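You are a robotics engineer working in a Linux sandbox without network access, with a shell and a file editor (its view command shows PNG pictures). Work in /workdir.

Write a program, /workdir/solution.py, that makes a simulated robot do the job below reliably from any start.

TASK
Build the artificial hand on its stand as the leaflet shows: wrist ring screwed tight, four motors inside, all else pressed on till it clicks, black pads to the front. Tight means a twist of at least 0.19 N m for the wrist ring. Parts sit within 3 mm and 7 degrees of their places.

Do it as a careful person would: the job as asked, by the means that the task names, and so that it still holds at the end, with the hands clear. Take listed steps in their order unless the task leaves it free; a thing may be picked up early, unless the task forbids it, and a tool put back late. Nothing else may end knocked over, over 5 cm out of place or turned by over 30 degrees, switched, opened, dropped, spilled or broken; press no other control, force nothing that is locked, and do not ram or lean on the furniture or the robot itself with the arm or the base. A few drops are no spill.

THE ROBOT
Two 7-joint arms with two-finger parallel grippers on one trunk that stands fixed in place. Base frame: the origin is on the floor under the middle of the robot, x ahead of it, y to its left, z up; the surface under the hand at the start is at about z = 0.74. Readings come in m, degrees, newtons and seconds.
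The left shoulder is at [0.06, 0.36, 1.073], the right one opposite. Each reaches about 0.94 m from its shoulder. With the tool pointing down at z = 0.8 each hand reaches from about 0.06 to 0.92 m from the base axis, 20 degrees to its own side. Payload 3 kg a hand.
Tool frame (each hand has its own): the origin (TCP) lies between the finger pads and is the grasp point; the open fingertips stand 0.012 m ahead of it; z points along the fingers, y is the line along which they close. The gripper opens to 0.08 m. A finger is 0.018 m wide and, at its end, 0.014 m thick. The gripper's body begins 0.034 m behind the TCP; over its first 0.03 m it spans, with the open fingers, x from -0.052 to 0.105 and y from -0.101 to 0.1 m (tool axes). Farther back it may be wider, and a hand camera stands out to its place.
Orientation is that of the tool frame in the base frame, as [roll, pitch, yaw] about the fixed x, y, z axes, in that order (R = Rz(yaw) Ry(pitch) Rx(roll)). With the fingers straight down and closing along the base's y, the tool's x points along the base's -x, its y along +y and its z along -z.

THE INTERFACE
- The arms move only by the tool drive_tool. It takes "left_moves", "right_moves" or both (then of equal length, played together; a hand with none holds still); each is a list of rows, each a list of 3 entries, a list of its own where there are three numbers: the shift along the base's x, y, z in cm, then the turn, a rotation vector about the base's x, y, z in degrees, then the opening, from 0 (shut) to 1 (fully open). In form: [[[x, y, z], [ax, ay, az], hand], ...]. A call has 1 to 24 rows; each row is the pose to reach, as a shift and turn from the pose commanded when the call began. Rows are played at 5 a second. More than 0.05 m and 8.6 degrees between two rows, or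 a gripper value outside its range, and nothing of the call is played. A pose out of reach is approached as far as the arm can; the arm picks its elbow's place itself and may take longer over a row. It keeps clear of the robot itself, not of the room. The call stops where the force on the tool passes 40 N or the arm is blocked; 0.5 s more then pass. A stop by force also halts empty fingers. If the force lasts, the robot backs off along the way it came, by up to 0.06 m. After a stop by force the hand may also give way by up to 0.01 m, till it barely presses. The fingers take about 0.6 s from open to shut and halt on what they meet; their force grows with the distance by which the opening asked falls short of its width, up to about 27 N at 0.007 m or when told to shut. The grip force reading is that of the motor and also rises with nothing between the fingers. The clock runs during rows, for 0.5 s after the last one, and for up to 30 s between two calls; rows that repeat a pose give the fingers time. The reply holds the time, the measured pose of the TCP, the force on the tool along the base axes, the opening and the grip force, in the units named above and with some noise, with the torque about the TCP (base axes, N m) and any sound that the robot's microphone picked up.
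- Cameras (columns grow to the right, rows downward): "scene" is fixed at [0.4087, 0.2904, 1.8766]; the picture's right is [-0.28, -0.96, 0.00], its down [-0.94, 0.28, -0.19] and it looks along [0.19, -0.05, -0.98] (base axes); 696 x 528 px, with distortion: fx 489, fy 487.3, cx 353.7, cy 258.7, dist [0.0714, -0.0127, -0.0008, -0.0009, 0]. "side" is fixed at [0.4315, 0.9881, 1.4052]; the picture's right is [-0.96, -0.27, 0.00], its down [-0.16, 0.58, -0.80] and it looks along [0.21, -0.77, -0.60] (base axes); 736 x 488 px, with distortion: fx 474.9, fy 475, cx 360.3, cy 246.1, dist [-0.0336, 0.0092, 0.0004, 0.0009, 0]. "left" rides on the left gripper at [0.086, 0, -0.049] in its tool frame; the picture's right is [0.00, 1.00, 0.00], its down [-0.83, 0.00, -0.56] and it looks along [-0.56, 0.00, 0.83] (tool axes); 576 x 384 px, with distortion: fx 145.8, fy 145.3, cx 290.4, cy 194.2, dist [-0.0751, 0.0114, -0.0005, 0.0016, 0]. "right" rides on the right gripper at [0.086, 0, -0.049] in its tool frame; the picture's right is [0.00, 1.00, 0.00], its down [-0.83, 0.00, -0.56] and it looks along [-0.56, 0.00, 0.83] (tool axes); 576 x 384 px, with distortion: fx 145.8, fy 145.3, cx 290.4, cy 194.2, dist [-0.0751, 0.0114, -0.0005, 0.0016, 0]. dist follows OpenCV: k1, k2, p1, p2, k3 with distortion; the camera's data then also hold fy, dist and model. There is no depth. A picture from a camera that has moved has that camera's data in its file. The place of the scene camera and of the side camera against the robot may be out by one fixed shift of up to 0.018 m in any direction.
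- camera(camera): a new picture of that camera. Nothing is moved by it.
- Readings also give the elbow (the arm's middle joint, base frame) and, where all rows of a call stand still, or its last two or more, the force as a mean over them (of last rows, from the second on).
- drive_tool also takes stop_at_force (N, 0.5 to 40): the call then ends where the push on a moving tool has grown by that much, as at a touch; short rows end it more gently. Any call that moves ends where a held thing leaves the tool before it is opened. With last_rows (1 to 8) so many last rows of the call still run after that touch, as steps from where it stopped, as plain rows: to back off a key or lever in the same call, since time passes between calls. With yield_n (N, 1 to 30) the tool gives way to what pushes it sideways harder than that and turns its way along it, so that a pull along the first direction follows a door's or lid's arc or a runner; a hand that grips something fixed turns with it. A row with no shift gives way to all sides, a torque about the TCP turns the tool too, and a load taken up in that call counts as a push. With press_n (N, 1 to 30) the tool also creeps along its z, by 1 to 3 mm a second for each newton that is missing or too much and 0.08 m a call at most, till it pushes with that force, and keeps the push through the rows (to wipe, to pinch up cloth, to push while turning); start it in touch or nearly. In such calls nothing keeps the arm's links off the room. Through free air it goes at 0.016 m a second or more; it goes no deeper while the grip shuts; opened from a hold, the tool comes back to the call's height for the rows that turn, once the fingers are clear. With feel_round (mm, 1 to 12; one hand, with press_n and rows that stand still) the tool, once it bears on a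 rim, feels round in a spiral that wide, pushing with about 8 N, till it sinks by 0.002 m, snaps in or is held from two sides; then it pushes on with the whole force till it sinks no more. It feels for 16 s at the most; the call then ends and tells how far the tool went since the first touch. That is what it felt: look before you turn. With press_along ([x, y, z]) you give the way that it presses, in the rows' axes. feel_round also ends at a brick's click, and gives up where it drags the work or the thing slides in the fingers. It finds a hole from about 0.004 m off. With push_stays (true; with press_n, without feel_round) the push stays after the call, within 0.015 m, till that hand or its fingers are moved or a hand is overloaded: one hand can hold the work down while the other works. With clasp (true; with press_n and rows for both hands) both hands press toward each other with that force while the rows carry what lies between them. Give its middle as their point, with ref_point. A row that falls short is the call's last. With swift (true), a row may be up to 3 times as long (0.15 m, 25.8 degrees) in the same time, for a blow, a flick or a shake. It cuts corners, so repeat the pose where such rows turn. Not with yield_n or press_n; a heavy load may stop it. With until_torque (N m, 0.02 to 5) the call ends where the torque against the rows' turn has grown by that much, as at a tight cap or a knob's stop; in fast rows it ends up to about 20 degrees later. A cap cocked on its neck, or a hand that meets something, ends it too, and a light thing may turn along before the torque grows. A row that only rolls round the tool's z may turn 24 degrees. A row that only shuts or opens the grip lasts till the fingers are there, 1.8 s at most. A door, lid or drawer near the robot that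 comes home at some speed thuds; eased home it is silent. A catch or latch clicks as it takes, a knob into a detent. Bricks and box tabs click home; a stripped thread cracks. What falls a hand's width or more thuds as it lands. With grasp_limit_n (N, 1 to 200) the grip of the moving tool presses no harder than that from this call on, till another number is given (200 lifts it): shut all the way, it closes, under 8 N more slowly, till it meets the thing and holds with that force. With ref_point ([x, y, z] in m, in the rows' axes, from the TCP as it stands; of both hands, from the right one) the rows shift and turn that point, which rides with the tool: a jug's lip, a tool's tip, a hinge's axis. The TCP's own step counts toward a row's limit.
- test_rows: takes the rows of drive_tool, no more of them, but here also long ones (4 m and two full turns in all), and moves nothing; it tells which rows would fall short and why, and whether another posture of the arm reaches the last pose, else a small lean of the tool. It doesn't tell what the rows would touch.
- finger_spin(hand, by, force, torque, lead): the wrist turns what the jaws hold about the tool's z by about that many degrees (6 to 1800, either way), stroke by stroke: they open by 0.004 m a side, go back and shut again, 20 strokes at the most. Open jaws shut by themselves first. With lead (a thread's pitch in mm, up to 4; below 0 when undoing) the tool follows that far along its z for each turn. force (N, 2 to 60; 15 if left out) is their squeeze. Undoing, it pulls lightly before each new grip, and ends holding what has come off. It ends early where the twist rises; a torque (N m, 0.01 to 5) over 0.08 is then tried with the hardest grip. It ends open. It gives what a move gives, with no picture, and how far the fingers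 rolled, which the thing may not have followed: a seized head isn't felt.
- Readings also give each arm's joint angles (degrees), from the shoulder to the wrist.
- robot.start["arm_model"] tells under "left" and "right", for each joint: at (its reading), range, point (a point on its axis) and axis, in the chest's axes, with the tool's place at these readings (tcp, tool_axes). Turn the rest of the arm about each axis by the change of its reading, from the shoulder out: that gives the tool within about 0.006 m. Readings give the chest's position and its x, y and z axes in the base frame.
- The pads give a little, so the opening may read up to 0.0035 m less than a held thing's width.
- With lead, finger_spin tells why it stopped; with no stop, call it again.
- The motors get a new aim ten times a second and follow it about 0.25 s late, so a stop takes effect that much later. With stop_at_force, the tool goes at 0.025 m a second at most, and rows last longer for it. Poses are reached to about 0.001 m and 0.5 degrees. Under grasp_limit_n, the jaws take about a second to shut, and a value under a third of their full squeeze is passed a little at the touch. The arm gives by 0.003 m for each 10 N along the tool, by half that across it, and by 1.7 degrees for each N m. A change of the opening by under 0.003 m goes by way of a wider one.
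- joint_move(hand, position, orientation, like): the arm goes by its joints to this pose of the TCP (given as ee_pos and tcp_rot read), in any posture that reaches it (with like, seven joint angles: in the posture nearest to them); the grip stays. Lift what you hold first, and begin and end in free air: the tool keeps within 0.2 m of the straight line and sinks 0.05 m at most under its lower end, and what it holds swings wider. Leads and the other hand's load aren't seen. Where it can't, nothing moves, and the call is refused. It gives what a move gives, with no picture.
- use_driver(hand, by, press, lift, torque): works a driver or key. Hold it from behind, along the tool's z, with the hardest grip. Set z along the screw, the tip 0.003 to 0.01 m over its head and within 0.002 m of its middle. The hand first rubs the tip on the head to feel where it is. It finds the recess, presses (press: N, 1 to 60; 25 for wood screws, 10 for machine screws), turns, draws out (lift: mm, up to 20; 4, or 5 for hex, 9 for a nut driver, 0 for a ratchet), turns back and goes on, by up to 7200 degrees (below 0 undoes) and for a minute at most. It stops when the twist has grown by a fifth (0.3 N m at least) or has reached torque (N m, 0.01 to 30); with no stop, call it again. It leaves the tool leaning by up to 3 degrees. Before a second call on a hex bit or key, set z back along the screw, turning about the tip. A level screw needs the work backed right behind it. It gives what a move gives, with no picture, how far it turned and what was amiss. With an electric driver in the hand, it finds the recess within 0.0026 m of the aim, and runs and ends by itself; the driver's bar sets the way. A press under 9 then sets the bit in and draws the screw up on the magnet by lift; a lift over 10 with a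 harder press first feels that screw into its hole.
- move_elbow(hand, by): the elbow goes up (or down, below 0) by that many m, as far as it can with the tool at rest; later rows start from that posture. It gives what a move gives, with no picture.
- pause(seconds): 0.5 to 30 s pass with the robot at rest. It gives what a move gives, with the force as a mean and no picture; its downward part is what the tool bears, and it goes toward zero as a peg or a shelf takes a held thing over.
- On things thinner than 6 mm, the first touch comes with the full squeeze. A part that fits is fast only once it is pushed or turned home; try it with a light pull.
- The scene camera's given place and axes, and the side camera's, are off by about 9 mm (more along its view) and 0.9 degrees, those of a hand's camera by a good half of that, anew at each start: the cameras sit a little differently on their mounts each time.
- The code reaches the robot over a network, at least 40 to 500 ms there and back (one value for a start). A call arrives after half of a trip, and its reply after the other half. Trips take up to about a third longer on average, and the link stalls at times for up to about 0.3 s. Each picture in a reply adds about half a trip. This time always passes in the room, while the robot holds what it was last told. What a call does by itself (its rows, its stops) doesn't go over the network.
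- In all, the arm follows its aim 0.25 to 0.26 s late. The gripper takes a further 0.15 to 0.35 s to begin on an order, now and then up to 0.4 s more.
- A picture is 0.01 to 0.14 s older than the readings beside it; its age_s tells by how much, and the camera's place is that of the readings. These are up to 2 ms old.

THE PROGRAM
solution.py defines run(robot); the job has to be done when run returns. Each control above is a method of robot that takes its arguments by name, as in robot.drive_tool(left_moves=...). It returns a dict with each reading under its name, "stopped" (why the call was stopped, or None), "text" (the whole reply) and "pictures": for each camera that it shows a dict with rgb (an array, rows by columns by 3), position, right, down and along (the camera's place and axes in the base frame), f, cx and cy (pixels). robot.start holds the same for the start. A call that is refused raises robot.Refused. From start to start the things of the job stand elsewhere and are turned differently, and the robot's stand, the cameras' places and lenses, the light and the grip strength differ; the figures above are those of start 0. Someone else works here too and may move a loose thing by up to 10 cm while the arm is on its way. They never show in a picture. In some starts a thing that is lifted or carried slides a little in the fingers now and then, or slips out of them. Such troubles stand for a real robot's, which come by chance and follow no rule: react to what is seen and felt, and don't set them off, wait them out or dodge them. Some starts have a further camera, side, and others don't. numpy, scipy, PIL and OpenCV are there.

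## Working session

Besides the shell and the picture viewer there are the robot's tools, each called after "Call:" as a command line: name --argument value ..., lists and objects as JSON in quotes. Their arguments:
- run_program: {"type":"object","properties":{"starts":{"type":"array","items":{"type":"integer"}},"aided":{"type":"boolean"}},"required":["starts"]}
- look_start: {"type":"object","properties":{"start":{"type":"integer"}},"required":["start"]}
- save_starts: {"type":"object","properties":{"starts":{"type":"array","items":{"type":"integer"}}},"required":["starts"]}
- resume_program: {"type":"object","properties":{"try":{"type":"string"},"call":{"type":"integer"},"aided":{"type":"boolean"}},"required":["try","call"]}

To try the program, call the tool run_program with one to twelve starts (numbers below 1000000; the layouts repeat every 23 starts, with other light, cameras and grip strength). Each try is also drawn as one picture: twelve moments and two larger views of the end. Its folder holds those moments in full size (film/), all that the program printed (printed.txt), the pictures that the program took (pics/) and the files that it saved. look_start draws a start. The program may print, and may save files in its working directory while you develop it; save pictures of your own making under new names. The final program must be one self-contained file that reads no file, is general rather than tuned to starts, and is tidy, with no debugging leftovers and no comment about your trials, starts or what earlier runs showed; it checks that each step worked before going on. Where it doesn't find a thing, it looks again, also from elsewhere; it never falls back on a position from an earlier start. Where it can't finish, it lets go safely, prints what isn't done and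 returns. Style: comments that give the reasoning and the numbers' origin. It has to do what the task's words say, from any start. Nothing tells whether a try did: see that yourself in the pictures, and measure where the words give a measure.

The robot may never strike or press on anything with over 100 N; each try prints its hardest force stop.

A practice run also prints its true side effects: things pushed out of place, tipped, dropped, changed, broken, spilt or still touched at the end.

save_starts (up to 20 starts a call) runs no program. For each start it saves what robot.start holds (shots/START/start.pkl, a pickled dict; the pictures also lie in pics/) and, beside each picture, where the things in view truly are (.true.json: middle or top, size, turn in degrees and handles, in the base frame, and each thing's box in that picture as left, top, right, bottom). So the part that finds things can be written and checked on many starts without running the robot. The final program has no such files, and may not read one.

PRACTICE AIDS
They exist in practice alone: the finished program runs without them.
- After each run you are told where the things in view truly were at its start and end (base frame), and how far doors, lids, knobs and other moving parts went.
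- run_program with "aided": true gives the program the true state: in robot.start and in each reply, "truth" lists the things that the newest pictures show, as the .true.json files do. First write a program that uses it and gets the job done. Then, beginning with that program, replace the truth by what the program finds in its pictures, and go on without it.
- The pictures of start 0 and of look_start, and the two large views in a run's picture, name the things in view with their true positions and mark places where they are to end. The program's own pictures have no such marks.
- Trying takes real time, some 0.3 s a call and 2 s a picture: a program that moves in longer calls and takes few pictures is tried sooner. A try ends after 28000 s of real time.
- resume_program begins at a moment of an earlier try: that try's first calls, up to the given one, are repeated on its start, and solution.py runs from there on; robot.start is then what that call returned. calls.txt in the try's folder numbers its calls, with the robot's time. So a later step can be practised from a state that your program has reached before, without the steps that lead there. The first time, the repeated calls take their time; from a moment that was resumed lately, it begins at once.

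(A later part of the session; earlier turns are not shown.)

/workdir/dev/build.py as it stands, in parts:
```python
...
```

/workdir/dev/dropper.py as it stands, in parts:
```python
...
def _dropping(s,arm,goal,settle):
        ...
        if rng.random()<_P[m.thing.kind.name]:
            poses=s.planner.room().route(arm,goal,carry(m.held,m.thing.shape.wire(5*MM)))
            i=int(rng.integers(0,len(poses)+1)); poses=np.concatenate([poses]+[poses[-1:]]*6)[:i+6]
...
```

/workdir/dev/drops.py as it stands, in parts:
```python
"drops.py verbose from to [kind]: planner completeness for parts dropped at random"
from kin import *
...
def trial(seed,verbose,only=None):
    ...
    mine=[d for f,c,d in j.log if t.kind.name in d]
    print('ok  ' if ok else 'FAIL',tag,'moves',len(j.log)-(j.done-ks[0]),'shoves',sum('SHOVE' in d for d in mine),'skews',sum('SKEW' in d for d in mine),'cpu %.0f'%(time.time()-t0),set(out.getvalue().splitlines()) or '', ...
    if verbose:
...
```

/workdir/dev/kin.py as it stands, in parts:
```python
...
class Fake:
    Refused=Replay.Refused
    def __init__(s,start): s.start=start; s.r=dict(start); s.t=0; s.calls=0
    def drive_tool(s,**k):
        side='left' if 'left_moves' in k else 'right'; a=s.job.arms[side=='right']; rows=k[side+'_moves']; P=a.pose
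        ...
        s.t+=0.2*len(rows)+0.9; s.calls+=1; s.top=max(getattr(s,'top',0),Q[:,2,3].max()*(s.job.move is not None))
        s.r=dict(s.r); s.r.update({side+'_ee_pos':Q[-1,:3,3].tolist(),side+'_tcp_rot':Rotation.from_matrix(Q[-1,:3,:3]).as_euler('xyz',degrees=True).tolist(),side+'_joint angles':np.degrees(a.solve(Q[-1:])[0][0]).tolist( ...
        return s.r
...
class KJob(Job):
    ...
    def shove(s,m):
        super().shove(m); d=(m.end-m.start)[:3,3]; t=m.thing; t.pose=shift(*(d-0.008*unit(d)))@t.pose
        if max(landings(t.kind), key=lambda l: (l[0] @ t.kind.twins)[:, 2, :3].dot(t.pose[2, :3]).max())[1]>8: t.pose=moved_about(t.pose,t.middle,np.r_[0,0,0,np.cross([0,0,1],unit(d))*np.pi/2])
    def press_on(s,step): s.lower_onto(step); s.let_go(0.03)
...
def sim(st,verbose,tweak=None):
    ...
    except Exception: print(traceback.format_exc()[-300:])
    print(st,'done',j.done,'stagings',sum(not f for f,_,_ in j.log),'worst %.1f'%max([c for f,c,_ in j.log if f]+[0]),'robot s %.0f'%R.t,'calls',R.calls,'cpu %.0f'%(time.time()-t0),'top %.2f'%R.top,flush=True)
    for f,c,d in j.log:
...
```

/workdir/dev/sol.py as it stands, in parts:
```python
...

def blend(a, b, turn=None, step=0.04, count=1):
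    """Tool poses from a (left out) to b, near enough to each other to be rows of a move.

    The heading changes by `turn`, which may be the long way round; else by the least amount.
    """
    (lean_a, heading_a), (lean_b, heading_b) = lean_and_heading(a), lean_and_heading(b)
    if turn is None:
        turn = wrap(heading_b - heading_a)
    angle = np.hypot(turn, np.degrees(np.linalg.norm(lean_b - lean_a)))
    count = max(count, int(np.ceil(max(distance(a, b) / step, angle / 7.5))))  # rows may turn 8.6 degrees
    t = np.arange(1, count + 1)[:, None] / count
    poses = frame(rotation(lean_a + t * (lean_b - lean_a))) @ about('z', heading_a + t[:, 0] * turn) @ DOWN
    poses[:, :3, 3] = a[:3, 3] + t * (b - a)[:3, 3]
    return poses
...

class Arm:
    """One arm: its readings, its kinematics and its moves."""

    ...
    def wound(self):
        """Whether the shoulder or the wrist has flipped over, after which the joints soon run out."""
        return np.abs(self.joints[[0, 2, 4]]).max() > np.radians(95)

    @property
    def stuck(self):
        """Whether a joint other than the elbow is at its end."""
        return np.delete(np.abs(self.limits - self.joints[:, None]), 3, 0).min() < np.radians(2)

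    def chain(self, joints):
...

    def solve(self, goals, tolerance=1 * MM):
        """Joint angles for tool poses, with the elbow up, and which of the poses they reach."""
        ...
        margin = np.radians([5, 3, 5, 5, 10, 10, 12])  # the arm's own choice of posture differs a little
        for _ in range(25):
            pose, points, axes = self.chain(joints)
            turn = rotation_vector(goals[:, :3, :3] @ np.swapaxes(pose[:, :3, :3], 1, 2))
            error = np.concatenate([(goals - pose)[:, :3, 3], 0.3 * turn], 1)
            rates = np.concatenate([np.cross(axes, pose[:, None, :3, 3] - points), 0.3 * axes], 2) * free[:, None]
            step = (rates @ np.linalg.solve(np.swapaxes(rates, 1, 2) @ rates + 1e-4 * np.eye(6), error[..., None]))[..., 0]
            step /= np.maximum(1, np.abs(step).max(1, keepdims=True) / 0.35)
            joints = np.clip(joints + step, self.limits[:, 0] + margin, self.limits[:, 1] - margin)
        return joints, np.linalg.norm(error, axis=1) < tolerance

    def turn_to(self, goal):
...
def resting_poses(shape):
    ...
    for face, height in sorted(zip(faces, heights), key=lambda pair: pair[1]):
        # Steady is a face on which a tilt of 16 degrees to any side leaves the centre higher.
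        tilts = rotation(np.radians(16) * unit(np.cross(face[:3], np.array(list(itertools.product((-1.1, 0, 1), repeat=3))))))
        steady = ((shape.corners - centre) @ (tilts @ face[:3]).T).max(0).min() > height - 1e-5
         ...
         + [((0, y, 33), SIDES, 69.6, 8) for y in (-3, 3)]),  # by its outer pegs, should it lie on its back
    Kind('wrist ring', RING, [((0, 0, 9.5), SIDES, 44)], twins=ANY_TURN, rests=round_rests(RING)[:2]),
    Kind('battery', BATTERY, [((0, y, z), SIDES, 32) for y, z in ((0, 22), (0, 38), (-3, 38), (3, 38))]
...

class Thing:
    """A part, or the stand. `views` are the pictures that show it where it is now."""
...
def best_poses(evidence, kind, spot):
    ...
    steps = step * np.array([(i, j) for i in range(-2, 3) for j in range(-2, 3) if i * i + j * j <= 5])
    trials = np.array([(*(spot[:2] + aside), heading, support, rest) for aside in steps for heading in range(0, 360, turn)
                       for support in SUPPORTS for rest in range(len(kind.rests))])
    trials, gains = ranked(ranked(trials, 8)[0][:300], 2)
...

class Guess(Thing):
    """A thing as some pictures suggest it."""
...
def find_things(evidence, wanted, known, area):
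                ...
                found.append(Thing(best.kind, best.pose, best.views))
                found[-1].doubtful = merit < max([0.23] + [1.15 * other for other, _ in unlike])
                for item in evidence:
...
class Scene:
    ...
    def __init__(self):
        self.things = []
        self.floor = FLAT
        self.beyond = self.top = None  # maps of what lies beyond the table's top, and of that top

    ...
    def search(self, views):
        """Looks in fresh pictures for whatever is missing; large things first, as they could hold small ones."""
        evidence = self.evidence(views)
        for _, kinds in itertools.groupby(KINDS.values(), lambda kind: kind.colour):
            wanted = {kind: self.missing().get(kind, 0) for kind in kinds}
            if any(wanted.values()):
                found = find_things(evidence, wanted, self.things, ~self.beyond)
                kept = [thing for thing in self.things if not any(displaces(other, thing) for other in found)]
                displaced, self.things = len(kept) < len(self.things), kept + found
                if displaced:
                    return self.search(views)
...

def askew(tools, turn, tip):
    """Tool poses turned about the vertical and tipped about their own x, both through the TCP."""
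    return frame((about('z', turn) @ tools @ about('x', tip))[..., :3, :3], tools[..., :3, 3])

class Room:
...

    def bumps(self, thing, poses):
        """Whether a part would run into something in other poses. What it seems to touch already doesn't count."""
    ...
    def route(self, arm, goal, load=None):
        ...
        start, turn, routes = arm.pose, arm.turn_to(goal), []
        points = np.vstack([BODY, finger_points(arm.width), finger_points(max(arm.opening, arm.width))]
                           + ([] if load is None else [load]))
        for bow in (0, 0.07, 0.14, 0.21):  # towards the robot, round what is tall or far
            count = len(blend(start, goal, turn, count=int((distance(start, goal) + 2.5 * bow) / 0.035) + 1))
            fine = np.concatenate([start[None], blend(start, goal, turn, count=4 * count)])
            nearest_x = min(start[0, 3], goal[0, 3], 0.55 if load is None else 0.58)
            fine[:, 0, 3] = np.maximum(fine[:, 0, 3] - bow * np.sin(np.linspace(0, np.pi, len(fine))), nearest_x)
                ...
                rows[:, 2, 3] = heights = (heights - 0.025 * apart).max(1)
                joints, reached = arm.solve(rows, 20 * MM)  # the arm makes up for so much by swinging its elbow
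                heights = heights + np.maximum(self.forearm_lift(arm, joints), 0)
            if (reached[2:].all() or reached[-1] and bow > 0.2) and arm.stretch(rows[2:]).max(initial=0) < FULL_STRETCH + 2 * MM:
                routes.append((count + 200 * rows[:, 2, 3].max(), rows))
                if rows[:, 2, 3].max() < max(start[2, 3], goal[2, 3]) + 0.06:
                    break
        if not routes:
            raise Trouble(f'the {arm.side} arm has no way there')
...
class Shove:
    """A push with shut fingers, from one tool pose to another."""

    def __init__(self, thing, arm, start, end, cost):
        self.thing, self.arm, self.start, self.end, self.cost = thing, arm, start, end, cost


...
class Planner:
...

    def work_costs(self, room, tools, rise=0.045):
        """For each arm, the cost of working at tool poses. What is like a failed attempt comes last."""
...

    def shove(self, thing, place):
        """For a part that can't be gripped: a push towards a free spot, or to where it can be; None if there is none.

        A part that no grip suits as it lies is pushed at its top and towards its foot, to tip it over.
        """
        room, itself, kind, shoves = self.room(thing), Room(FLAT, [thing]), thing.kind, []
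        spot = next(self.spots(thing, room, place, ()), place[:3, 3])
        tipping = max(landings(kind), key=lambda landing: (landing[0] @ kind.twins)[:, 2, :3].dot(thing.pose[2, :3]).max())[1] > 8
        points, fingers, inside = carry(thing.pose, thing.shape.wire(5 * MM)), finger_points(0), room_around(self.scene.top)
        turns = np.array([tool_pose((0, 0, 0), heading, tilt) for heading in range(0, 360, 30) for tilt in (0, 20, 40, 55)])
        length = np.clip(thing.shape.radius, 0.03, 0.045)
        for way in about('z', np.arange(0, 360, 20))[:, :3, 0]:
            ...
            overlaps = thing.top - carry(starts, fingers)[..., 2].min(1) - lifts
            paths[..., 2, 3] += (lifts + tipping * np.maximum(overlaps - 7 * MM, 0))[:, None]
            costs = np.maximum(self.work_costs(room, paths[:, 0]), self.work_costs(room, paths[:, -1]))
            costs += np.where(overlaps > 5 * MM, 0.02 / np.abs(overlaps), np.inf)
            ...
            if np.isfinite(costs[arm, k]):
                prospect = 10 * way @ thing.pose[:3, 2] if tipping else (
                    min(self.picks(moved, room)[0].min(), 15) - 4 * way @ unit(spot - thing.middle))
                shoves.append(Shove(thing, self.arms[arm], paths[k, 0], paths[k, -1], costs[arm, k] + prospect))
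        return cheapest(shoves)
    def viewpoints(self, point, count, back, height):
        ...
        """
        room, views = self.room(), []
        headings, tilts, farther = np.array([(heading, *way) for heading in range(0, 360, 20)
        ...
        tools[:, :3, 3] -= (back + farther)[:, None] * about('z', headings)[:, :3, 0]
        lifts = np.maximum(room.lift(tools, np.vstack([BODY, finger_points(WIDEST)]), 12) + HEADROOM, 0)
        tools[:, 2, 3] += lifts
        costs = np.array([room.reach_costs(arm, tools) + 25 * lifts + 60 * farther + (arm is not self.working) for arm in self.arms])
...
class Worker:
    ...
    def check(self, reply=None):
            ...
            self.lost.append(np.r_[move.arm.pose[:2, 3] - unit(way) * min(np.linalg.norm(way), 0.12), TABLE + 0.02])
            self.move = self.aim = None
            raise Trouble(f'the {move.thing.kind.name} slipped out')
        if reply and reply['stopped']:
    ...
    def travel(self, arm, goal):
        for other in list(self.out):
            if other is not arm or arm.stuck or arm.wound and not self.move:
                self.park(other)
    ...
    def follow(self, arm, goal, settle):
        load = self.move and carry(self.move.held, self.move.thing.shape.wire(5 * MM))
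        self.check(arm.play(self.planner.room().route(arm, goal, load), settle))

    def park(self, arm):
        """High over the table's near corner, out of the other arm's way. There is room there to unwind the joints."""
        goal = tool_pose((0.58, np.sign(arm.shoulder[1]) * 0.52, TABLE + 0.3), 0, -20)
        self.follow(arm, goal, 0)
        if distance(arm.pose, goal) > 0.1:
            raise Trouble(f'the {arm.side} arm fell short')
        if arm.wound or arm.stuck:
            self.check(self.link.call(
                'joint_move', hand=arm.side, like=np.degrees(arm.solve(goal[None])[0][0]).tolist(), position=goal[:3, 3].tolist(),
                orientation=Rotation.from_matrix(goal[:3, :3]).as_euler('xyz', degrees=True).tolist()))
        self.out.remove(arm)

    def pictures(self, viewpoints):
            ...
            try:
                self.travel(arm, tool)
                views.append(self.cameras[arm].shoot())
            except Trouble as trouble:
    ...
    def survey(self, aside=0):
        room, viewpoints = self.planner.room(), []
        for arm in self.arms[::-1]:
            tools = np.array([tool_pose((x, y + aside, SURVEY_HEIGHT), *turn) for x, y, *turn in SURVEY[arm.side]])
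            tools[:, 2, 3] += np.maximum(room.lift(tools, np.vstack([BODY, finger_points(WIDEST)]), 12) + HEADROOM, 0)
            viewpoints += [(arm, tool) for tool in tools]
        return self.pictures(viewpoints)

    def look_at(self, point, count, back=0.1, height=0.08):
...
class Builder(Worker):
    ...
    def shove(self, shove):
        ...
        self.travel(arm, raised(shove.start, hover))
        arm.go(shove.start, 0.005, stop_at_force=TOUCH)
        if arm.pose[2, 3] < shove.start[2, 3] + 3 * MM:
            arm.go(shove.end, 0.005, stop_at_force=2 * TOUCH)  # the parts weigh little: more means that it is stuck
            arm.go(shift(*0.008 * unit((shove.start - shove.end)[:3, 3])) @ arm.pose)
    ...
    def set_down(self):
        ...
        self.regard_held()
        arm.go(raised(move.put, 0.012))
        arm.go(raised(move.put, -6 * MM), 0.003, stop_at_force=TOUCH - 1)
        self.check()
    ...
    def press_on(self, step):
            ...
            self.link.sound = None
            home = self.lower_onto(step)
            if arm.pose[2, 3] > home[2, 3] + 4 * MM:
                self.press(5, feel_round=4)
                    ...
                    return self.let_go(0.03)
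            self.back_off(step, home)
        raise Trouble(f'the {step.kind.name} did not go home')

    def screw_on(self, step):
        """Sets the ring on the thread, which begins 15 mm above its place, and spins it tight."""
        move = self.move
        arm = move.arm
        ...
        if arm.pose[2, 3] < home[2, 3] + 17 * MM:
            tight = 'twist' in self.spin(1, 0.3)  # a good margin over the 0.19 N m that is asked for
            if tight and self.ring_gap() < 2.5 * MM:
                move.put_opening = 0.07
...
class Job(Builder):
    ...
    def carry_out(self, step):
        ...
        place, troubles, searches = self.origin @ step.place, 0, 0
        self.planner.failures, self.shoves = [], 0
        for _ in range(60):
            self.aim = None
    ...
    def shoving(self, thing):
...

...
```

```bash
cd /workdir/dev; cp -r ../src ../src_v2; cat > e.py <<'E'
from ed import sub
# blend: erect variant
sub(10,'''def blend(a, b, turn=None, step=0.04, count=1):''','''def blend(a, b, turn=None, step=0.04, count=1, erect=False):''')
sub(10,'''    The heading changes by `turn`, which may be the long way round; else by the least amount.
''','''    The heading changes by `turn`, which may be the long way round; else by the least amount.
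    With `erect`, the tool points straight down half way.
''')
sub(10,'''    angle = np.hypot(turn, np.degrees(np.linalg.norm(lean_b - lean_a)))
''','''    angle = np.hypot(turn, 2 * max(lean_of(a), lean_of(b)) if erect else np.degrees(np.linalg.norm(lean_b - lean_a)))
''')
sub(10,'''    poses = frame(rotation(lean_a + t * (lean_b - lean_a))) @ about('z', heading_a + t[:, 0] * turn) @ DOWN
''','''    leans = np.maximum(1 - 2 * t, 0) * lean_a + np.maximum(2 * t - 1, 0) * lean_b if erect else (1 - t) * lean_a + t * lean_b
    poses = frame(rotation(leans)) @ about('z', heading_a + t[:, 0] * turn) @ DOWN
''')
# tracking
sub(20,'''    def solve(self, goals, tolerance=1 * MM):''','''    def correction(self, joints, goals, free=np.ones(7)):
        """The least change of the free joints that leads towards tool poses, and how far off these are.

        A turn counts as the way that it makes on a lever of 0.3 m.
        """
        pose, points, axes = self.chain(joints)
        turn = rotation_vector(goals[:, :3, :3] @ np.swapaxes(pose[:, :3, :3], 1, 2))
        error = np.concatenate([(goals - pose)[:, :3, 3], 0.3 * turn], 1)
        rates = np.concatenate([np.cross(axes, pose[:, None, :3, 3] - points), 0.3 * axes], 2) * free[:, None]
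        step = (rates @ np.linalg.solve(np.swapaxes(rates, 1, 2) @ rates + 1e-4 * np.eye(6), error[..., None]))[..., 0]
        return step / np.maximum(1, np.abs(step).max(1, keepdims=True) / 0.35), np.linalg.norm(error, axis=1)

    def track(self, poses):
        """The joint angles that the arm will take as it goes through tool poses, and how far it will miss each."""
        joints, passed, misses = self.joints[None], [], []
        for pose in poses:
            for _ in range(8):
                step, miss = self.correction(joints, pose[None])
                joints = np.clip(joints + step, *self.limits.T)
                if miss < 2 * MM:
                    break
            passed.append(joints)
            misses.append(miss)
        return np.vstack(passed), np.hstack(misses)

    def solve(self, goals):''')
sub(20,'''        for _ in range(25):
            pose, points, axes = self.chain(joints)
            turn = rotation_vector(goals[:, :3, :3] @ np.swapaxes(pose[:, :3, :3], 1, 2))
            error = np.concatenate([(goals - pose)[:, :3, 3], 0.3 * turn], 1)
            rates = np.concatenate([np.cross(axes, pose[:, None, :3, 3] - points), 0.3 * axes], 2) * free[:, None]
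            step = (rates @ np.linalg.solve(np.swapaxes(rates, 1, 2) @ rates + 1e-4 * np.eye(6), error[..., None]))[..., 0]
            step /= np.maximum(1, np.abs(step).max(1, keepdims=True) / 0.35)
            joints = np.clip(joints + step, self.limits[:, 0] + margin, self.limits[:, 1] - margin)
        return joints, np.linalg.norm(error, axis=1) < tolerance
''','''        for _ in range(25):
            step, miss = self.correction(joints, goals, free)
            joints = np.clip(joints + step, self.limits[:, 0] + margin, self.limits[:, 1] - margin)
        return joints, (miss < 1 * MM) & ~flipped(joints)
''')
sub(20,'''class Arm:
    """One arm''','''def flipped(joints):
    """Whether the hand is bent back past the forearm's line, after which the wrist's joints soon run out."""
    return (joints[..., 5] < 0) | (np.abs(joints[..., 4]) > np.radians(125))


class Arm:
    """One arm''')
sub(20,'''        """Whether the shoulder or the wrist has flipped over, after which the joints soon run out."""
        return np.abs(self.joints[[0, 2, 4]]).max() > np.radians(95)

    @property
    def stuck(self):
        """Whether a joint other than the elbow is at its end."""
        return np.delete(np.abs(self.limits - self.joints[:, None]), 3, 0).min() < np.radians(2)
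''','''        """Whether the shoulder or the wrist has flipped over, or a joint other than the elbow is at its end."""
        return (flipped(self.joints) or np.abs(self.joints[[0, 2]]).max() > np.radians(95)
                or np.delete(np.abs(self.limits - self.joints[:, None]), 3, 0).min() < np.radians(2))
''')
sub(60,'''        points = np.vstack([BODY, finger_points(arm.width), finger_points(max(arm.opening, arm.width))]
                           + ([] if load is None else [load]))
        for bow in (0, 0.07, 0.14, 0.21):  # towards the robot, round what is tall or far
            count = len(blend(start, goal, turn, count=int((distance(start, goal) + 2.5 * bow) / 0.035) + 1))
            fine = np.concatenate([start[None], blend(start, goal, turn, count=4 * count)])
''','''        points = np.vstack([BODY, *finger_points(np.linspace(arm.width, arm.opening, 3))] if load is None
                           else [BODY, finger_points(arm.width), load])
        # The way bows towards the robot, round what is tall or far. A leaning tool may have to be
        # righted on the way, to keep the wrist from flipping.
        for bow, erect in itertools.product((0, 0.07, 0.14, 0.21), {False, max(lean_of(start), lean_of(goal)) > 15}):
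            count = len(blend(start, goal, turn, count=int((distance(start, goal) + 2.5 * bow) / 0.035) + 1, erect=erect))
            fine = np.concatenate([start[None], blend(start, goal, turn, count=4 * count, erect=erect)])
''')
sub(60,'''                joints, reached = arm.solve(rows, 20 * MM)  # the arm makes up for so much by swinging its elbow
                heights = heights + np.maximum(self.forearm_lift(arm, joints), 0)
            if (reached[2:].all() or reached[-1] and bow > 0.2) and arm.stretch(rows[2:]).max(initial=0) < FULL_STRETCH + 2 * MM:
                routes.append((count + 200 * rows[:, 2, 3].max(), rows))
                if rows[:, 2, 3].max() < max(start[2, 3], goal[2, 3]) + 0.06:
                    break
''','''                joints, misses = arm.track(np.concatenate([rows, goal[None]]))
                lifts = self.forearm_lift(arm, joints)
                heights = heights + np.maximum(lifts[:-1], 0)
                if lifts.max() < 0:
                    break
            flips = flipped(joints).any() and not arm.wound
            if misses[2:].max() < 10 * MM and max(lifts[2:]) < 20 * MM:
                routes.append((count + 200 * rows[:, 2, 3].max() + 100 * flips, rows))
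                if not flips and rows[:, 2, 3].max() < max(start[2, 3], goal[2, 3]) + 0.06:
                    break
''')
# airspace
sub(60,'''    def work_costs(self, room''','''    def airspace(self):
        """The room for passing over the table, where what is only suspected counts too."""
        return Room(self.scene.floor, self.scene.things + self.scene.suspected)

    def work_costs(self, room''')
sub(60,'''        room, views = self.room(), []''','''        room, views = self.airspace(), []''')
sub(60,'''        lifts = np.maximum(room.lift(tools, np.vstack([BODY, finger_points(WIDEST)]), 12) + HEADROOM, 0)
''','''        lifts = room.shortfall(tools)
''')
sub(60,'''    def bumps(self''','''    def shortfall(self, tools):
        """By how much each tool pose must be raised for the open hand to hover there."""
        return np.maximum(self.lift(tools, np.vstack([BODY, finger_points(WIDEST)]), 12) + HEADROOM, 0)

    def bumps(self''')
sub(55,'''        self.things = []
        self.floor''','''        self.things = []
        self.suspected = []  # where a part that slipped out may have landed, and where the hand has met something
        self.floor''')
sub(55,'''        evidence = self.evidence(views)
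        for _, kinds in''','''        evidence = self.evidence(views)
        guesses = [Guess(thing.kind, thing.pose, near, self.things) for thing in self.suspected
                   if thing.kind in self.missing() and (near := nearest(evidence, thing.middle, 7))]
        best = max(guesses, key=Guess.merit, default=None)
        if best and best.merit() > SURE:
            self.things.append(Thing(best.kind, best.pose, best.views))
            return self.search(views)
        for _, kinds in''')
sub(50,'''                found[-1].doubtful = merit < max([0.23] +''','''                found[-1].doubtful = merit < max([SURE] +''')
sub(50,'''class Guess(Thing):''','''SURE = 0.23  # the merit of a guess that needs no second look


class Guess(Thing):''')
sub(45,'''class Thing:''','''UNKNOWN = Kind('unknown', Shape([('any', rod(0, 20, 50))]), rests=np.eye(4)[None])  # what the fingers may have met


class Thing:''')
sub(70,'''            self.move = self.aim = None
            raise Trouble(f'the {move.thing.kind.name} slipped out')''','''            self.scene.suspected += [Thing(move.thing.kind, raised(move.goal, height)) for height in (0, 0.008, 0.018)]
            self.move = self.aim = None
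            raise Trouble(f'the {move.thing.kind.name} slipped out')''')
sub(70,'''            if other is not arm or arm.stuck or arm.wound and not self.move:''','''            if other is not arm or arm.wound and not self.move:''')
sub(70,'''        self.check(arm.play(self.planner.room().route(arm, goal, load), settle))
''','''        reply = arm.play(self.planner.airspace().route(arm, goal, load), settle)
        self.check()
        if reply['stopped']:
            self.scene.suspected.append(Thing(UNKNOWN, shift(*arm.pose[:3, 3])))
            raise Trouble(reply['stopped'])
''')
sub(70,'''        """High over the table's near corner, out of the other arm's way. There is room there to unwind the joints."""
        goal = tool_pose((0.58, np.sign(arm.shoulder[1]) * 0.52, TABLE + 0.3), 0, -20)
        self.follow(arm, goal, 0)
        if distance(arm.pose, goal) > 0.1:
            raise Trouble(f'the {arm.side} arm fell short')
        if arm.wound or arm.stuck:
            self.check(self.link.call(
                'joint_move', hand=arm.side, like=np.degrees(arm.solve(goal[None])[0][0]).tolist(), position=goal[:3, 3].tolist(),
                orientation=Rotation.from_matrix(goal[:3, :3]).as_euler('xyz', degrees=True).tolist()))
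        self.out.remove(arm)
''','''        """High over the table's near corner, out of the other arm's way. Joints that are wound up are unwound."""
        goal = tool_pose((0.58, np.sign(arm.shoulder[1]) * 0.52, TABLE + 0.32), 0, -20)
        try:
            self.follow(arm, goal, 0)
        except Trouble as trouble:  # a move by joints doesn't see the room, so it must start from high up and near by
            print(f'Taking the {arm.side} arm back another way: {trouble}')
            for place in (np.r_[arm.pose[:2, 3], goal[2, 3]], np.r_[goal[0, 3], arm.pose[1, 3], goal[2, 3]]):
                self.check(arm.go(frame(arm.pose[:3, :3], place), 0.025))
            if arm.pose[2, 3] < goal[2, 3] - 0.05:
                raise
        if arm.wound or distance(arm.pose, goal) > 0.02 or abs(arm.joints[2]) > np.radians(40):
            self.check(self.link.call(
                'joint_move', hand=arm.side, like=np.degrees(arm.solve(goal[None])[0][0]).tolist(), position=goal[:3, 3].tolist(),
                orientation=Rotation.from_matrix(goal[:3, :3]).as_euler('xyz', degrees=True).tolist()))
        self.out.remove(arm)
''')
sub(70,'''                self.travel(arm, tool)
                views''','''                self.travel(arm, raised(tool, self.planner.airspace().shortfall(tool)))
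                views''')
sub(70,'''        room, viewpoints = self.planner.room(), []
        for arm in self.arms[::-1]:
            tools = np.array([tool_pose((x, y + aside, SURVEY_HEIGHT), *turn) for x, y, *turn in SURVEY[arm.side]])
            tools[:, 2, 3] += np.maximum(room.lift(tools, np.vstack([BODY, finger_points(WIDEST)]), 12) + HEADROOM, 0)
            viewpoints += [(arm, tool) for tool in tools]
        return self.pictures(viewpoints)
''','''        return self.pictures((arm, tool_pose((x, y + aside, SURVEY_HEIGHT), *turn))
                             for arm in self.arms[::-1] for x, y, *turn in SURVEY[arm.side])
''')
sub(70,'''        self.planner.failures, self.shoves = [], 0
''','''        self.planner.failures, self.scene.suspected, self.shoves = [], [], 0
''')
sub(70,'''        arm.go(raised(move.put, 0.012))
''','''        self.check(arm.go(raised(move.put, 0.012)))
''')
# ring upside down
sub(70,'''        home = self.lower_onto(step)
        for options in''','''        home, stop = self.lower_onto(step), None
        for options in''')
sub(70,'''            tight = 'twist' in self.spin(1, 0.3)  # a good margin over the 0.19 N m that is asked for
            if tight and self.ring_gap() < 2.5 * MM:''','''            stop = self.spin(1, 0.3)  # a good margin over the 0.19 N m that is asked for
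            if 'twist' in stop and self.ring_gap() < 2.5 * MM:''')
sub(70,'''        self.back_off(step, home)
        raise Trouble('the wrist ring did not screw home')
''','''        self.back_off(step, home)
        if stop == '':  # it looks the same both ways up, but upside down it turns on and on
            self.put_aside(move.goal)
            move.thing.pose = move.thing.pose @ shift(*2 * RING.middle) @ about('x', 180)
        raise Trouble('the wrist ring did not screw home')
''')
sub(45,'''twins=ANY_TURN, rests=round_rests(RING)[:2]),''','''twins=ANY_TURN, rests=round_rests(RING)),''')
sub(50,'''    trials = np.array([(*(spot[:2] + aside), heading, support, rest) for aside in steps for heading in range(0, 360, turn)
                       for support in SUPPORTS for rest in range(len(kind.rests))])''','''    rests = range(len(kind.rests) - (kind.name == 'wrist ring'))  # no picture tells whether it is upside down
    trials = np.array([(*(spot[:2] + aside), heading, support, rest) for aside in steps for heading in range(0, 360, turn)
                       for support in SUPPORTS for rest in rests])''')
sub(45,'''a tilt of 16 degrees to any side leaves the centre higher.
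        tilts = rotation(np.radians(16) *''','''a tilt of 9 degrees to any side leaves the centre higher.
        tilts = rotation(np.radians(9) *''')
# rolling
sub(60,'''    """A push with shut fingers, from one tool pose to another."""

    def __init__(self, thing, arm, start, end, cost):
        self.thing, self.arm, self.start, self.end, self.cost = thing, arm, start, end, cost
''','''    """A push with shut fingers, from one tool pose to another: against a part's side, or `rolling` it by its top."""

    def __init__(self, thing, arm, start, end, cost, rolling=False):
        self.thing, self.arm, self.start, self.end, self.cost, self.rolling = thing, arm, start, end, cost, rolling
''')
sub(60,'''    def shove(self, thing, place):
        """For a part that can't be gripped: a push towards a free spot, or to where it can be; None if there is none.

        A part that no grip suits as it lies is pushed at its top and towards its foot, to tip it over.
        """
''','''    def roll(self, thing):
        """For a part that no grip suits as it lies: the fingertips bear on its top and draw it over towards its foot."""
        if max(landings(thing.kind), key=lambda landing: (landing[0] @ thing.kind.twins)[:, 2, :3].dot(thing.pose[2, :3]).max())[1] < 9:
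            return None
        room, corners = self.room(thing), carry(thing.pose, thing.shape.corners)
        way = unit(np.cross(thing.pose[:3, 0], [0, 0, 1]))
        way *= -np.sign(way @ thing.pose[:3, 2])
        starts = frame(FINGERTIP_TURNS[:, :3, :3], corners[corners[:, 2] > thing.top - 1.5 * MM].mean(0))
        tips = carry(FINGERTIP_TURNS, finger_points(0))
        starts[:, :3, 3] -= [points[points[:, 2] < points[:, 2].min() + MM].mean(0) for points in tips]
        ends = shift(*0.7 * (thing.top - thing.foot) * way) @ starts  # far enough to turn it by 40 degrees
        costs = np.maximum(*(self.work_costs(room, tools) + room.rate(raised(tools, -3 * MM), *np.zeros((2, len(tools))))[0]
                             for tools in (starts, ends)))
        arm, k = np.unravel_index(costs.argmin(), costs.shape)
        return cheapest([Shove(thing, self.arms[arm], starts[k], ends[k], costs[arm, k], rolling=True)])

    def shove(self, thing, place):
        """For a part that can't be gripped: a push towards a free spot, or to where it can be; None if there is none."""
''')
sub(60,'''        tipping = max(landings(kind), key=lambda landing: (landing[0] @ kind.twins)[:, 2, :3].dot(thing.pose[2, :3]).max())[1] > 8
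''','')
sub(60,'''        turns = np.array([tool_pose((0, 0, 0), heading, tilt) for heading in range(0, 360, 30) for tilt in (0, 20, 40, 55)])
        length = np''','''        turns, length = FINGERTIP_TURNS, np''')
sub(60,'''            paths[..., 2, 3] += (lifts + tipping * np.maximum(overlaps - 7 * MM, 0))[:, None]
''','''            paths[..., 2, 3] += lifts[:, None]
''')
sub(60,'''                prospect = 10 * way @ thing.pose[:3, 2] if tipping else (
                    min(self.picks(moved, room)[0].min(), 15) - 4 * way @ unit(spot - thing.middle))
''','''                prospect = min(self.picks(moved, room)[0].min(), 15) - 4 * way @ unit(spot - thing.middle)
''')
sub(60,'''

def askew(''','''FINGERTIP_TURNS = np.array([tool_pose((0, 0, 0), heading, tilt) for heading in range(0, 360, 30) for tilt in (0, 20, 40, 55)])


def askew(''')
sub(70,'''        return self.planner.shove(thing, self.outlook(thing)[0]) if self.shoves < 8 else None''','''        return self.planner.roll(thing) or self.planner.shove(thing, self.outlook(thing)[0]) if self.shoves < 8 else None''')
sub(70,'''        arm.go(shove.start, 0.005, stop_at_force=TOUCH)
        if arm.pose[2, 3] < shove.start[2, 3] + 3 * MM:
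            arm.go(shove.end''','''        arm.go(raised(shove.start, -4 * MM * shove.rolling), 0.004, stop_at_force=TOUCH)
        there = arm.pose[2, 3] < shove.start[2, 3] + 3 * MM
        if there and shove.rolling:
            arm.go(raised(shove.end, (arm.pose - shove.start)[2, 3]), 0.002, press_n=2, press_along=STRAIGHT_DOWN)
        elif there:
            arm.go(shove.end''')
E
python e.py && python build.py && sed -i "s/poses=s.planner.room().route/poses=s.planner.airspace().route/" dropper.py && cat > t.py <<'E'
from data import *
for k in KINDS.values():
    if not k.holds: continue
    print(k.name,len(k.grips.costs),[(np.round(-r[2,:3],2).tolist(),round(float(t),1),int(np.isfinite(c).sum())) for r,t,c in landings(k) if t>=1 or t==0])
E
OMP_NUM_THREADS=1 python t.py
```

```text
palm 1299 [([-0.0, -0.0, -1.0], 0.0, 685), ([-0.0, -1.0, -0.0], 1.0, 272), ([-0.0, 0.84, -0.54], 1.0, 20), ([-0.68, 0.73, -0.0], 1.0, 159), ([-0.88, -0.0, -0.48], 1.0, 269), ([-1.0, -0.0, -0.02], 1.0, 156), ([0.85, -0.0, 0.53], 1.4, 161), ([-0.0, 1.0, -0.0], 2.0, 127), ([-0.0, -0.0, 1.0], 2.0, 134), ([0.49, 0.87, 0.0], 2.0, 118), ([-0.0, 0.65, 0.76], 3.0, 6)]
knuckle bar 1035 [([-0.0, -0.0, -1.0], 0.0, 245), ([-0.0, 1.0, -0.0], 1.0, 25), ([-0.0, -1.0, -0.0], 1.0, 26), ([-0.0, -0.85, 0.53], 9.0, 0), ([-0.0, 0.9, 0.43], 9.0, 0), ([-0.14, -0.0, 0.99], 9.0, 355)]
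wrist ring 456 [([-0.0, -0.0, -1.0], 0.0, 72), ([-0.0, -1.0, -0.0], 1.0, 122), ([-0.0, -0.0, 1.0], 2.0, 58)]
battery 2090 [([-0.0, -0.0, -1.0], 0.0, 760), ([-0.0, 1.0, -0.0], 1.0, 106), ([-0.0, -1.0, -0.0], 1.0, 106), ([1.0, -0.0, -0.0], 1.0, 95), ([-1.0, -0.0, -0.0], 1.0, 95), ([-0.0, -0.0, 1.0], 2.0, 310)]
thumb link 1114 [([-0.0, -0.0, -1.0], 0.0, 358), ([0.94, -0.0, -0.34], 1.0, 129), ([-0.0, 1.0, -0.0], 1.4, 31), ([-0.0, -1.0, -0.0], 1.4, 38), ([-0.88, -0.0, 0.47], 1.8, 106)]
thumb tip 912 [([-0.0, -0.0, -1.0], 0.0, 278), ([1.0, -0.0, -0.0], 1.0, 56), ([-1.0, -0.0, -0.0], 1.0, 56), ([-0.0, -0.99, -0.12], 1.0, 73), ([-0.0, 0.99, 0.1], 1.0, 51)]
motor 856 [([-0.0, -0.0, -1.0], 0.0, 200), ([-0.0, -1.0, -0.0], 1.4, 41), ([-0.0, -0.0, 1.0], 2.4, 146)]
finger link 912 [([-0.0, -0.0, -1.0], 0.0, 308), ([1.0, -0.0, -0.0], 1.0, 48), ([-1.0, -0.0, -0.0], 1.0, 48), ([-0.0, 1.0, -0.0], 1.0, 48), ([-0.0, -1.0, -0.0], 1.0, 58), ([-0.0, -0.0, 1.0], 2.0, 244)]
fingertip 912 [([-0.0, -0.0, -1.0], 0.0, 296), ([1.0, -0.0, -0.0], 1.0, 46), ([-1.0, -0.0, -0.0], 1.0, 46), ([-0.0, -0.99, -0.15], 1.0, 58), ([-0.0, 1.0, 0.08], 1.0, 51)]
```

```bash
cd /workdir/dev; python - <<'E'
s=open('kin.py').read()
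s=s.replace('''        s.r=dict(s.r); s.r.update({side+'_ee_pos':Q[-1,:3,3].tolist(),side+'_tcp_rot':Rotation.from_matrix(Q[-1,:3,:3]).as_euler('xyz',degrees=True).tolist(),side+'_joint angles':np.degrees(a.solve(Q[-1:])[0][0]).tolist(),''',
'''        J,miss=a.track(Q); fl=s.job.planner.room().forearm_lift(a,J).max()
        if miss.max()>4e-3 or flipped(J).any() or fl>0.01: s.notes.append('%s %s miss %.0f flip %d fore %.0f %s'%(side[0],s.job.log[-1][2][:60] if s.job.log else '',miss.max()*1e3,flipped(J).any(),fl*1e3,np.degrees(J[-1]).round()))
        s.r=dict(s.r); s.r.update({side+'_ee_pos':Q[-1,:3,3].tolist(),side+'_tcp_rot':Rotation.from_matrix(Q[-1,:3,:3]).as_euler('xyz',degrees=True).tolist(),side+'_joint angles':np.degrees(J[-1]).tolist(),''')
s=s.replace('''s.t=0; s.calls=0
''','''s.t=0; s.calls=0; s.notes=[]; s.jm=0
    def joint_move(s,hand,like,position,orientation):
        s.jm+=1; s.r=dict(s.r); s.r.update({hand+'_ee_pos':position,hand+'_tcp_rot':orientation,hand+'_joint angles':like,'stopped':None}); return s.r
''')
s=s.replace('''        if max(landings(t.kind), key=lambda l: (l[0] @ t.kind.twins)[:, 2, :3].dot(t.pose[2, :3]).max())[1]>8: t.pose=moved_about(t.pose,t.middle,np.r_[0,0,0,np.cross([0,0,1],unit(d))*np.pi/2])''','''        if m.rolling: t.pose=moved_about(t.pose,t.middle,np.r_[0,0,0,np.cross([0,0,1],unit(d))*np.radians(50 if t.pose[2,2]<-0.9 else 30)])''')
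s=s.replace("""'top %.2f'%R.top,flush=True)""","""'top %.2f'%R.top,'jm',R.jm,*['\\n      ! '+n for n in R.notes],flush=True)""")
open('kin.py','w').write(s)
s=open('drops.py').read()
s=s.replace("set(out.getvalue().splitlines()) or '',flush=True)","set(out.getvalue().splitlines()) or '',*['\\n      ! '+n for n in R.notes],flush=True)")
open('drops.py','w').write(s)
E
export OMP_NUM_THREADS=1; (timeout 560 python kin.py 0 0 1 2 3 4 5 6 7 8 9 10 > k1.log 2>&1 &) ; timeout 560 python kin.py 0 11 12 13 14 15 16 17 18 19 20 21 22 > k2.log 2>&1; sleep 5; cat k1.log k2.log | cut -c1-220
```

```text
0 done 18 stagings 4 worst 7.9 robot s 511 calls 246 cpu 25 top 1.02 jm 1 
      ! l l knuckle bar [0.88 0.09] z0 pick -54/30 o12 put -60/30 o12  miss 2 flip 1 fore -48 [-28.  41.  42. 131.  27.  -1. -86.] 
      ! l l knuckle bar [0.88 0.09] z0 pick -54/30 o12 put -60/30 o12  miss 0 flip 1 fore -35 [-28.  43.  41. 131.  27.  -3. -86.] 
      ! l l knuckle bar [0.88 0.09] z0 pick -54/30 o12 put -60/30 o12  miss 0 flip 1 fore -17 [-27.  46.  40. 129.  26.  -4. -87.] 
      ! l l knuckle bar [0.88 0.09] z0 pick -54/30 o12 put -60/30 o12  miss 0 flip 1 fore -17 [-27.  46.  40. 129.  26.  -4. -87.] 
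      ! l l knuckle bar [0.88 0.09] z0 pick -54/30 o12 put -60/30 o12  miss 0 flip 1 fore -1 [-27.  46.  40. 129.  26.  -4. -87.] 
      ! l l knuckle bar [0.88 0.09] z0 pick -54/30 o12 put -60/30 o12  miss 0 flip 1 fore -13 [-29.  38.  43. 132.  28.   0. -85.]
1 done 18 stagings 5 worst 4.2 robot s 535 calls 252 cpu 19 top 1.02 jm 0 
      ! l l finger link [0.66 0.33] z90 pick 4/20 o12 put 45/58 o12 tc miss 2 flip 1 fore -41 [  6.  34.  -5. 127. -11.  -1.  18.] 
      ! l l finger link [0.66 0.33] z90 pick 4/20 o12 put 45/58 o12 tc miss 0 flip 1 fore -50 [  7.  36.  -5. 127. -11.  -2.  18.] 
      ! l l finger link [0.66 0.33] z90 pick 4/20 o12 put 45/58 o12 tc miss 0 flip 1 fore -33 [  7.  38.  -5. 126. -11.  -4.  18.] 
      ! l l finger link [0.66 0.33] z90 pick 4/20 o12 put 45/58 o12 tc miss 0 flip 1 fore -33 [  7.  38.  -5. 126. -11.  -4.  18.] 
      ! l l finger link [0.66 0.33] z90 pick 4/20 o12 put 45/58 o12 tc miss 0 flip 1 fore -62 [  6.  34.  -5. 127. -11.  -1.  18.] 
      ! r r fingertip [ 0.85 -0.09] z0 pick 41/31 o20 put 28/31 o20 tc miss 0 flip 1 fore -55 [ 17.  48.  15. 106.  -4.  -3.  -0.] 
      ! r r fingertip [ 0.85 -0.09] z0 pick 41/31 o20 put 28/31 o20 tc miss 0 flip 1 fore -42 [ 17.  50.  14. 106.  -4.  -4.  -0.] 
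      ! r r fingertip [ 0.85 -0.09] z0 pick 41/31 o20 put 28/31 o20 tc miss 0 flip 1 fore -24 [ 17.  52.  14. 104.  -4.  -5.  -1.] 
      ! r r fingertip [ 0.85 -0.09] z0 pick 41/31 o20 put 28/31 o20 tc miss 0 flip 1 fore -24 [ 17.  52.  14. 104.  -4.  -5.  -1.] 
      ! r r fingertip [ 0.85 -0.09] z0 pick 41/31 o20 put 28/31 o20 tc miss 0 flip 1 fore -1 [ 17.  52.  14. 104.  -4.  -5.  -1.] 
      ! r r fingertip [ 0.85 -0.09] z0 pick 41/31 o20 put 28/31 o20 tc miss 0 flip 1 fore -11 [ 17.  48.  15. 106.  -4.  -3.  -0.] 
      ! r l fingertip [0.67 0.01] z0 pick 30/9 o20 put -90/9 o16 tcp[  miss 2 flip 1 fore -54 [-28.  12.  14. 102.  -8.  85. -12.]
2 done 18 stagings 2 worst 12.9 robot s 469 calls 222 cpu 19 top 1.03 jm 0
3 done 18 stagings 8 worst 3.3 robot s 611 calls 293 cpu 39 top 1.02 jm 0
4 done 18 stagings 5 worst 4.1 robot s 539 calls 255 cpu 32 top 1.02 jm 0 
      ! r r knuckle bar [ 0.79 -0.3 ] z0 pick -7/30 o12 put 90/30 o12  miss 0 flip 1 fore -7 [ 11.  53.  -9. 100. -24.  -1.  38.] 
      ! r r knuckle bar [ 0.79 -0.3 ] z0 pick -7/30 o12 put 90/30 o12  miss 0 flip 1 fore -7 [ 11.  53.  -9. 100. -24.  -1.  38.] 
      ! r r knuckle bar [ 0.79 -0.3 ] z0 pick -7/30 o12 put 90/30 o12  miss 0 flip 1 fore -53 [ 10.  49.  -8. 102. -24.   0.  37.]
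5 done 18 stagings 3 worst 10.6 robot s 481 calls 230 cpu 27 top 1.03 jm 0
Taking the left arm back another way: the left arm has no way there
6 done 18 stagings 7 worst 7.2 robot s 602 calls 283 cpu 28 top 1.02 jm 1 
      ! l l fingertip [ 0.8  -0.07] z90 pick -175/50 o13 put -63/41 o2 miss 2 flip 1 fore -30 [  -3.   54.   17.   91. -111.  -15.   56.] 
      ! l l fingertip [ 0.8  -0.07] z90 pick -175/50 o13 put -63/41 o2 miss 1 flip 1 fore -64 [  -5.   56.   20.   91. -112.  -13.   55.] 
      ! l l fingertip [ 0.8  -0.07] z90 pick -175/50 o13 put -63/41 o2 miss 0 flip 1 fore -46 [  -8.   60.   23.   90. -114.  -11.   53.] 
      ! l l fingertip [ 0.8  -0.07] z90 pick -175/50 o13 put -63/41 o2 miss 0 flip 1 fore -46 [  -8.   60.   23.   90. -114.  -11.   53.] 
      ! l l fingertip [ 0.8  -0.07] z90 pick -175/50 o13 put -63/41 o2 miss 0 flip 1 fore -46 [  -8.   60.   23.   90. -114.  -11.   53.] 
      ! l l fingertip [ 0.8  -0.07] z90 pick -175/50 o13 put -63/41 o2 miss 1 flip 1 fore -56 [  -3.   54.   17.   91. -111.  -15.   56.] 
      ! l l fingertip [0.69 0.07] z0 pick -60/9 o20 put -90/9 o16 tcp[ miss 66 flip 1 fore -100 [  17.   34.   -4.   74. -143.  -33.  110.] 
      ! l l fingertip [0.69 0.07] z0 pick -60/9 o20 put -90/9 o16 tcp[ miss 42 flip 1 fore -334 [   8.   15.   10.  105. -142.  -31.  106.]
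7 done 18 stagings 4 worst 3.4 robot s 518 calls 246 cpu 29 top 1.02 jm 0 
      ! l l finger link [0.55 0.39] z0 pick -13/20 o12 put -90/20 o12  miss 1 flip 1 fore -58 [-25.  21.  17. 149. -11.  -8. -11.] 
      ! l l finger link [0.55 0.39] z0 pick -13/20 o12 put -90/20 o12  miss 0 flip 1 fore -50 [-24.  23.  15. 148. -11.  -9. -11.] 
      ! l l finger link [0.55 0.39] z0 pick -13/20 o12 put -90/20 o12  miss 0 flip 1 fore -22 [-20.  28.  12. 147. -10. -13. -12.] 
      ! l l finger link [0.55 0.39] z0 pick -13/20 o12 put -90/20 o12  miss 0 flip 1 fore -22 [-20.  28.  12. 147. -10. -13. -12.] 
      ! l l finger link [0.55 0.39] z0 pick -13/20 o12 put -90/20 o12  miss 0 flip 1 fore -81 [-23.  23.  15. 148. -11.  -9. -11.] 
      ! l l finger link [0.55 0.39] z0 pick -13/20 o12 put -90/20 o12  miss 2 flip 1 fore -46 [-25.  49.  50.  85. -19.  56. -67.] 
      ! l l finger link [0.55 0.49] z90 pick -8/20 o12 put 45/58 o12 t miss 2 flip 1 fore -58 [-40.  28.  18. 145. -14.  -9. -19.] 
      ! l l finger link [0.55 0.49] z90 pick -8/20 o12 put 45/58 o12 t miss 0 flip 1 fore -50 [-39.  30.  17. 144. -14. -10. -19.] 
      ! l l finger link [0.55 0.49] z90 pick -8/20 o12 put 45/58 o12 t miss 0 flip 1 fore -33 [-37.  33.  15. 143. -14. -12. -19.] 
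      ! l l finger link [0.55 0.49] z90 pick -8/20 o12 put 45/58 o12 t miss 0 flip 1 fore -33 [-37.  33.  15. 143. -14. -12. -19.] 
      ! l l finger link [0.55 0.49] z90 pick -8/20 o12 put 45/58 o12 t miss 0 flip 1 fore -62 [-40.  28.  19. 145. -14.  -9. -19.]
8 done 18 stagings 5 worst 5.5 robot s 536 calls 254 cpu 25 top 1.02 jm 0
9 done 18 stagings 2 worst 3.4 robot s 469 calls 221 cpu 16 top 1.02 jm 2 
      ! l l finger link [0.69 0.53] z90 pick -6/30 o12 put -150/60 o12 miss 2 flip 1 fore -50 [-39.  43.  25. 121.  18.  -8. -49.] 
      ! l l finger link [0.69 0.53] z90 pick -6/30 o12 put -150/60 o12 miss 0 flip 1 fore -42 [-39.  44.  25. 120.  18.  -9. -49.] 
      ! l l finger link [0.69 0.53] z90 pick -6/30 o12 put -150/60 o12 miss 0 flip 1 fore -25 [-39.  47.  25. 119.  18. -10. -49.] 
      ! l l finger link [0.69 0.53] z90 pick -6/30 o12 put -150/60 o12 miss 0 flip 1 fore -25 [-39.  47.  25. 119.  18. -10. -49.] 
      ! l l finger link [0.69 0.53] z90 pick -6/30 o12 put -150/60 o12 miss 0 flip 1 fore -34 [-39.  42.  25. 121.  18.  -8. -49.] 
      ! l l finger link [0.69 0.53] z90 pick -6/30 o12 put -150/60 o12 miss 2 flip 1 fore -16 [  50.   81.  -57.   98.    8.  -11. -110.] 
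      ! l l finger link [0.69 0.53] z90 pick -6/30 o12 put -150/60 o12 miss 0 flip 1 fore -4 [  50.   83.  -57.   96.    8.  -11. -109.] 
      ! l l finger link [0.69 0.53] z90 pick -6/30 o12 put -150/60 o12 miss 0 flip 1 fore 13 [  50.   86.  -57.   95.    9.  -11. -108.] 
      ! l l finger link [0.69 0.53] z90 pick -6/30 o12 put -150/60 o12 miss 0 flip 1 fore 13 [  50.   86.  -57.   95.    9.  -11. -108.] 
      ! l l finger link [0.69 0.53] z90 pick -6/30 o12 put -150/60 o12 miss 0 flip 1 fore 13 [  50.   86.  -57.   95.    9.  -11. -108.] 
      ! l l finger link [0.69 0.53] z90 pick -6/30 o12 put -150/60 o12 miss 0 flip 1 fore 4 [  50.   81.  -57.   98.    8.  -11. -110.] 
      ! l l finger link [0.83 0.35] z0 pick -150/5 o12 put -90/5 o8 tc miss 2 flip 1 fore -33 [ 43.  34. -47. 118.  18.  18. -95.]
10 done 18 stagings 4 worst 4.0 robot s 502 calls 241 cpu 24 top 1.03 jm 0
11 done 18 stagings 2 worst 6.2 robot s 427 calls 208 cpu 19 top 1.02 jm 0 
      ! l l knuckle bar [ 0.8 -0.1] z0 pick -71/30 o12 put -90/30 o12  miss 0 flip 0 fore 34 [ 10.  84.  39.  45. -22.  37. -46.] 
      ! l l knuckle bar [ 0.8 -0.1] z0 pick -71/30 o12 put -90/30 o12  miss 0 flip 0 fore 30 [  9.  80.  39.  50. -22.  37. -45.]
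12 done 18 stagings 2 worst 7.4 robot s 477 calls 224 cpu 16 top 1.02 jm 0
13 done 18 stagings 5 worst 3.5 robot s 530 calls 253 cpu 28 top 1.02 jm 0
14 done 18 stagings 4 worst 3.3 robot s 506 calls 240 cpu 20 top 1.02 jm 0
15 done 18 stagings 2 worst 5.5 robot s 454 calls 218 cpu 25 top 1.03 jm 0
16 done 18 stagings 6 worst 3.7 robot s 552 calls 264 cpu 33 top 1.02 jm 0
17 done 18 stagings 6 worst 3.9 robot s 565 calls 267 cpu 30 top 1.02 jm 0
18 done 18 stagings 6 worst 5.6 robot s 567 calls 264 cpu 30 top 1.03 jm 1
19 done 18 stagings 4 worst 5.2 robot s 495 calls 236 cpu 22 top 1.03 jm 1
20 done 18 stagings 4 worst 6.0 robot s 502 calls 239 cpu 18 top 1.03 jm 0
fingertip: the left arm has no way there
fingertip: the left arm has no way there
fingertip: the left arm has no way there
fingertip: the left arm has no way there
fingertip: the left arm has no way there
fingertip: the left arm has no way there
fingertip: the left arm has no way there
fingertip: the left arm has no way there
fingertip: the left arm has no way there
fingertip: the left arm has no way there
fingertip: the left arm has no way there
fingertip: the left arm has no way there
 j.run(); j.finish()
         ~~~~~^^
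  File "/workdir/dev/sol.py", line 2186, in run
    self.carry_out(step)
    ~~~~~~~~~~~~~~^^^^^^
  File "/workdir/dev/sol.py", line 2220, in carry_out
    raise Trouble(f'the {step.kind.name} could not be fitted')
sol.Trouble: the fingertip could not be fitted

21 done 16 stagings 3 worst 46.8 robot s 443 calls 209 cpu 28 top 1.02 jm 0
22 done 18 stagings 4 worst 3.5 robot s 515 calls 245 cpu 30 top 1.02 jm 1
```

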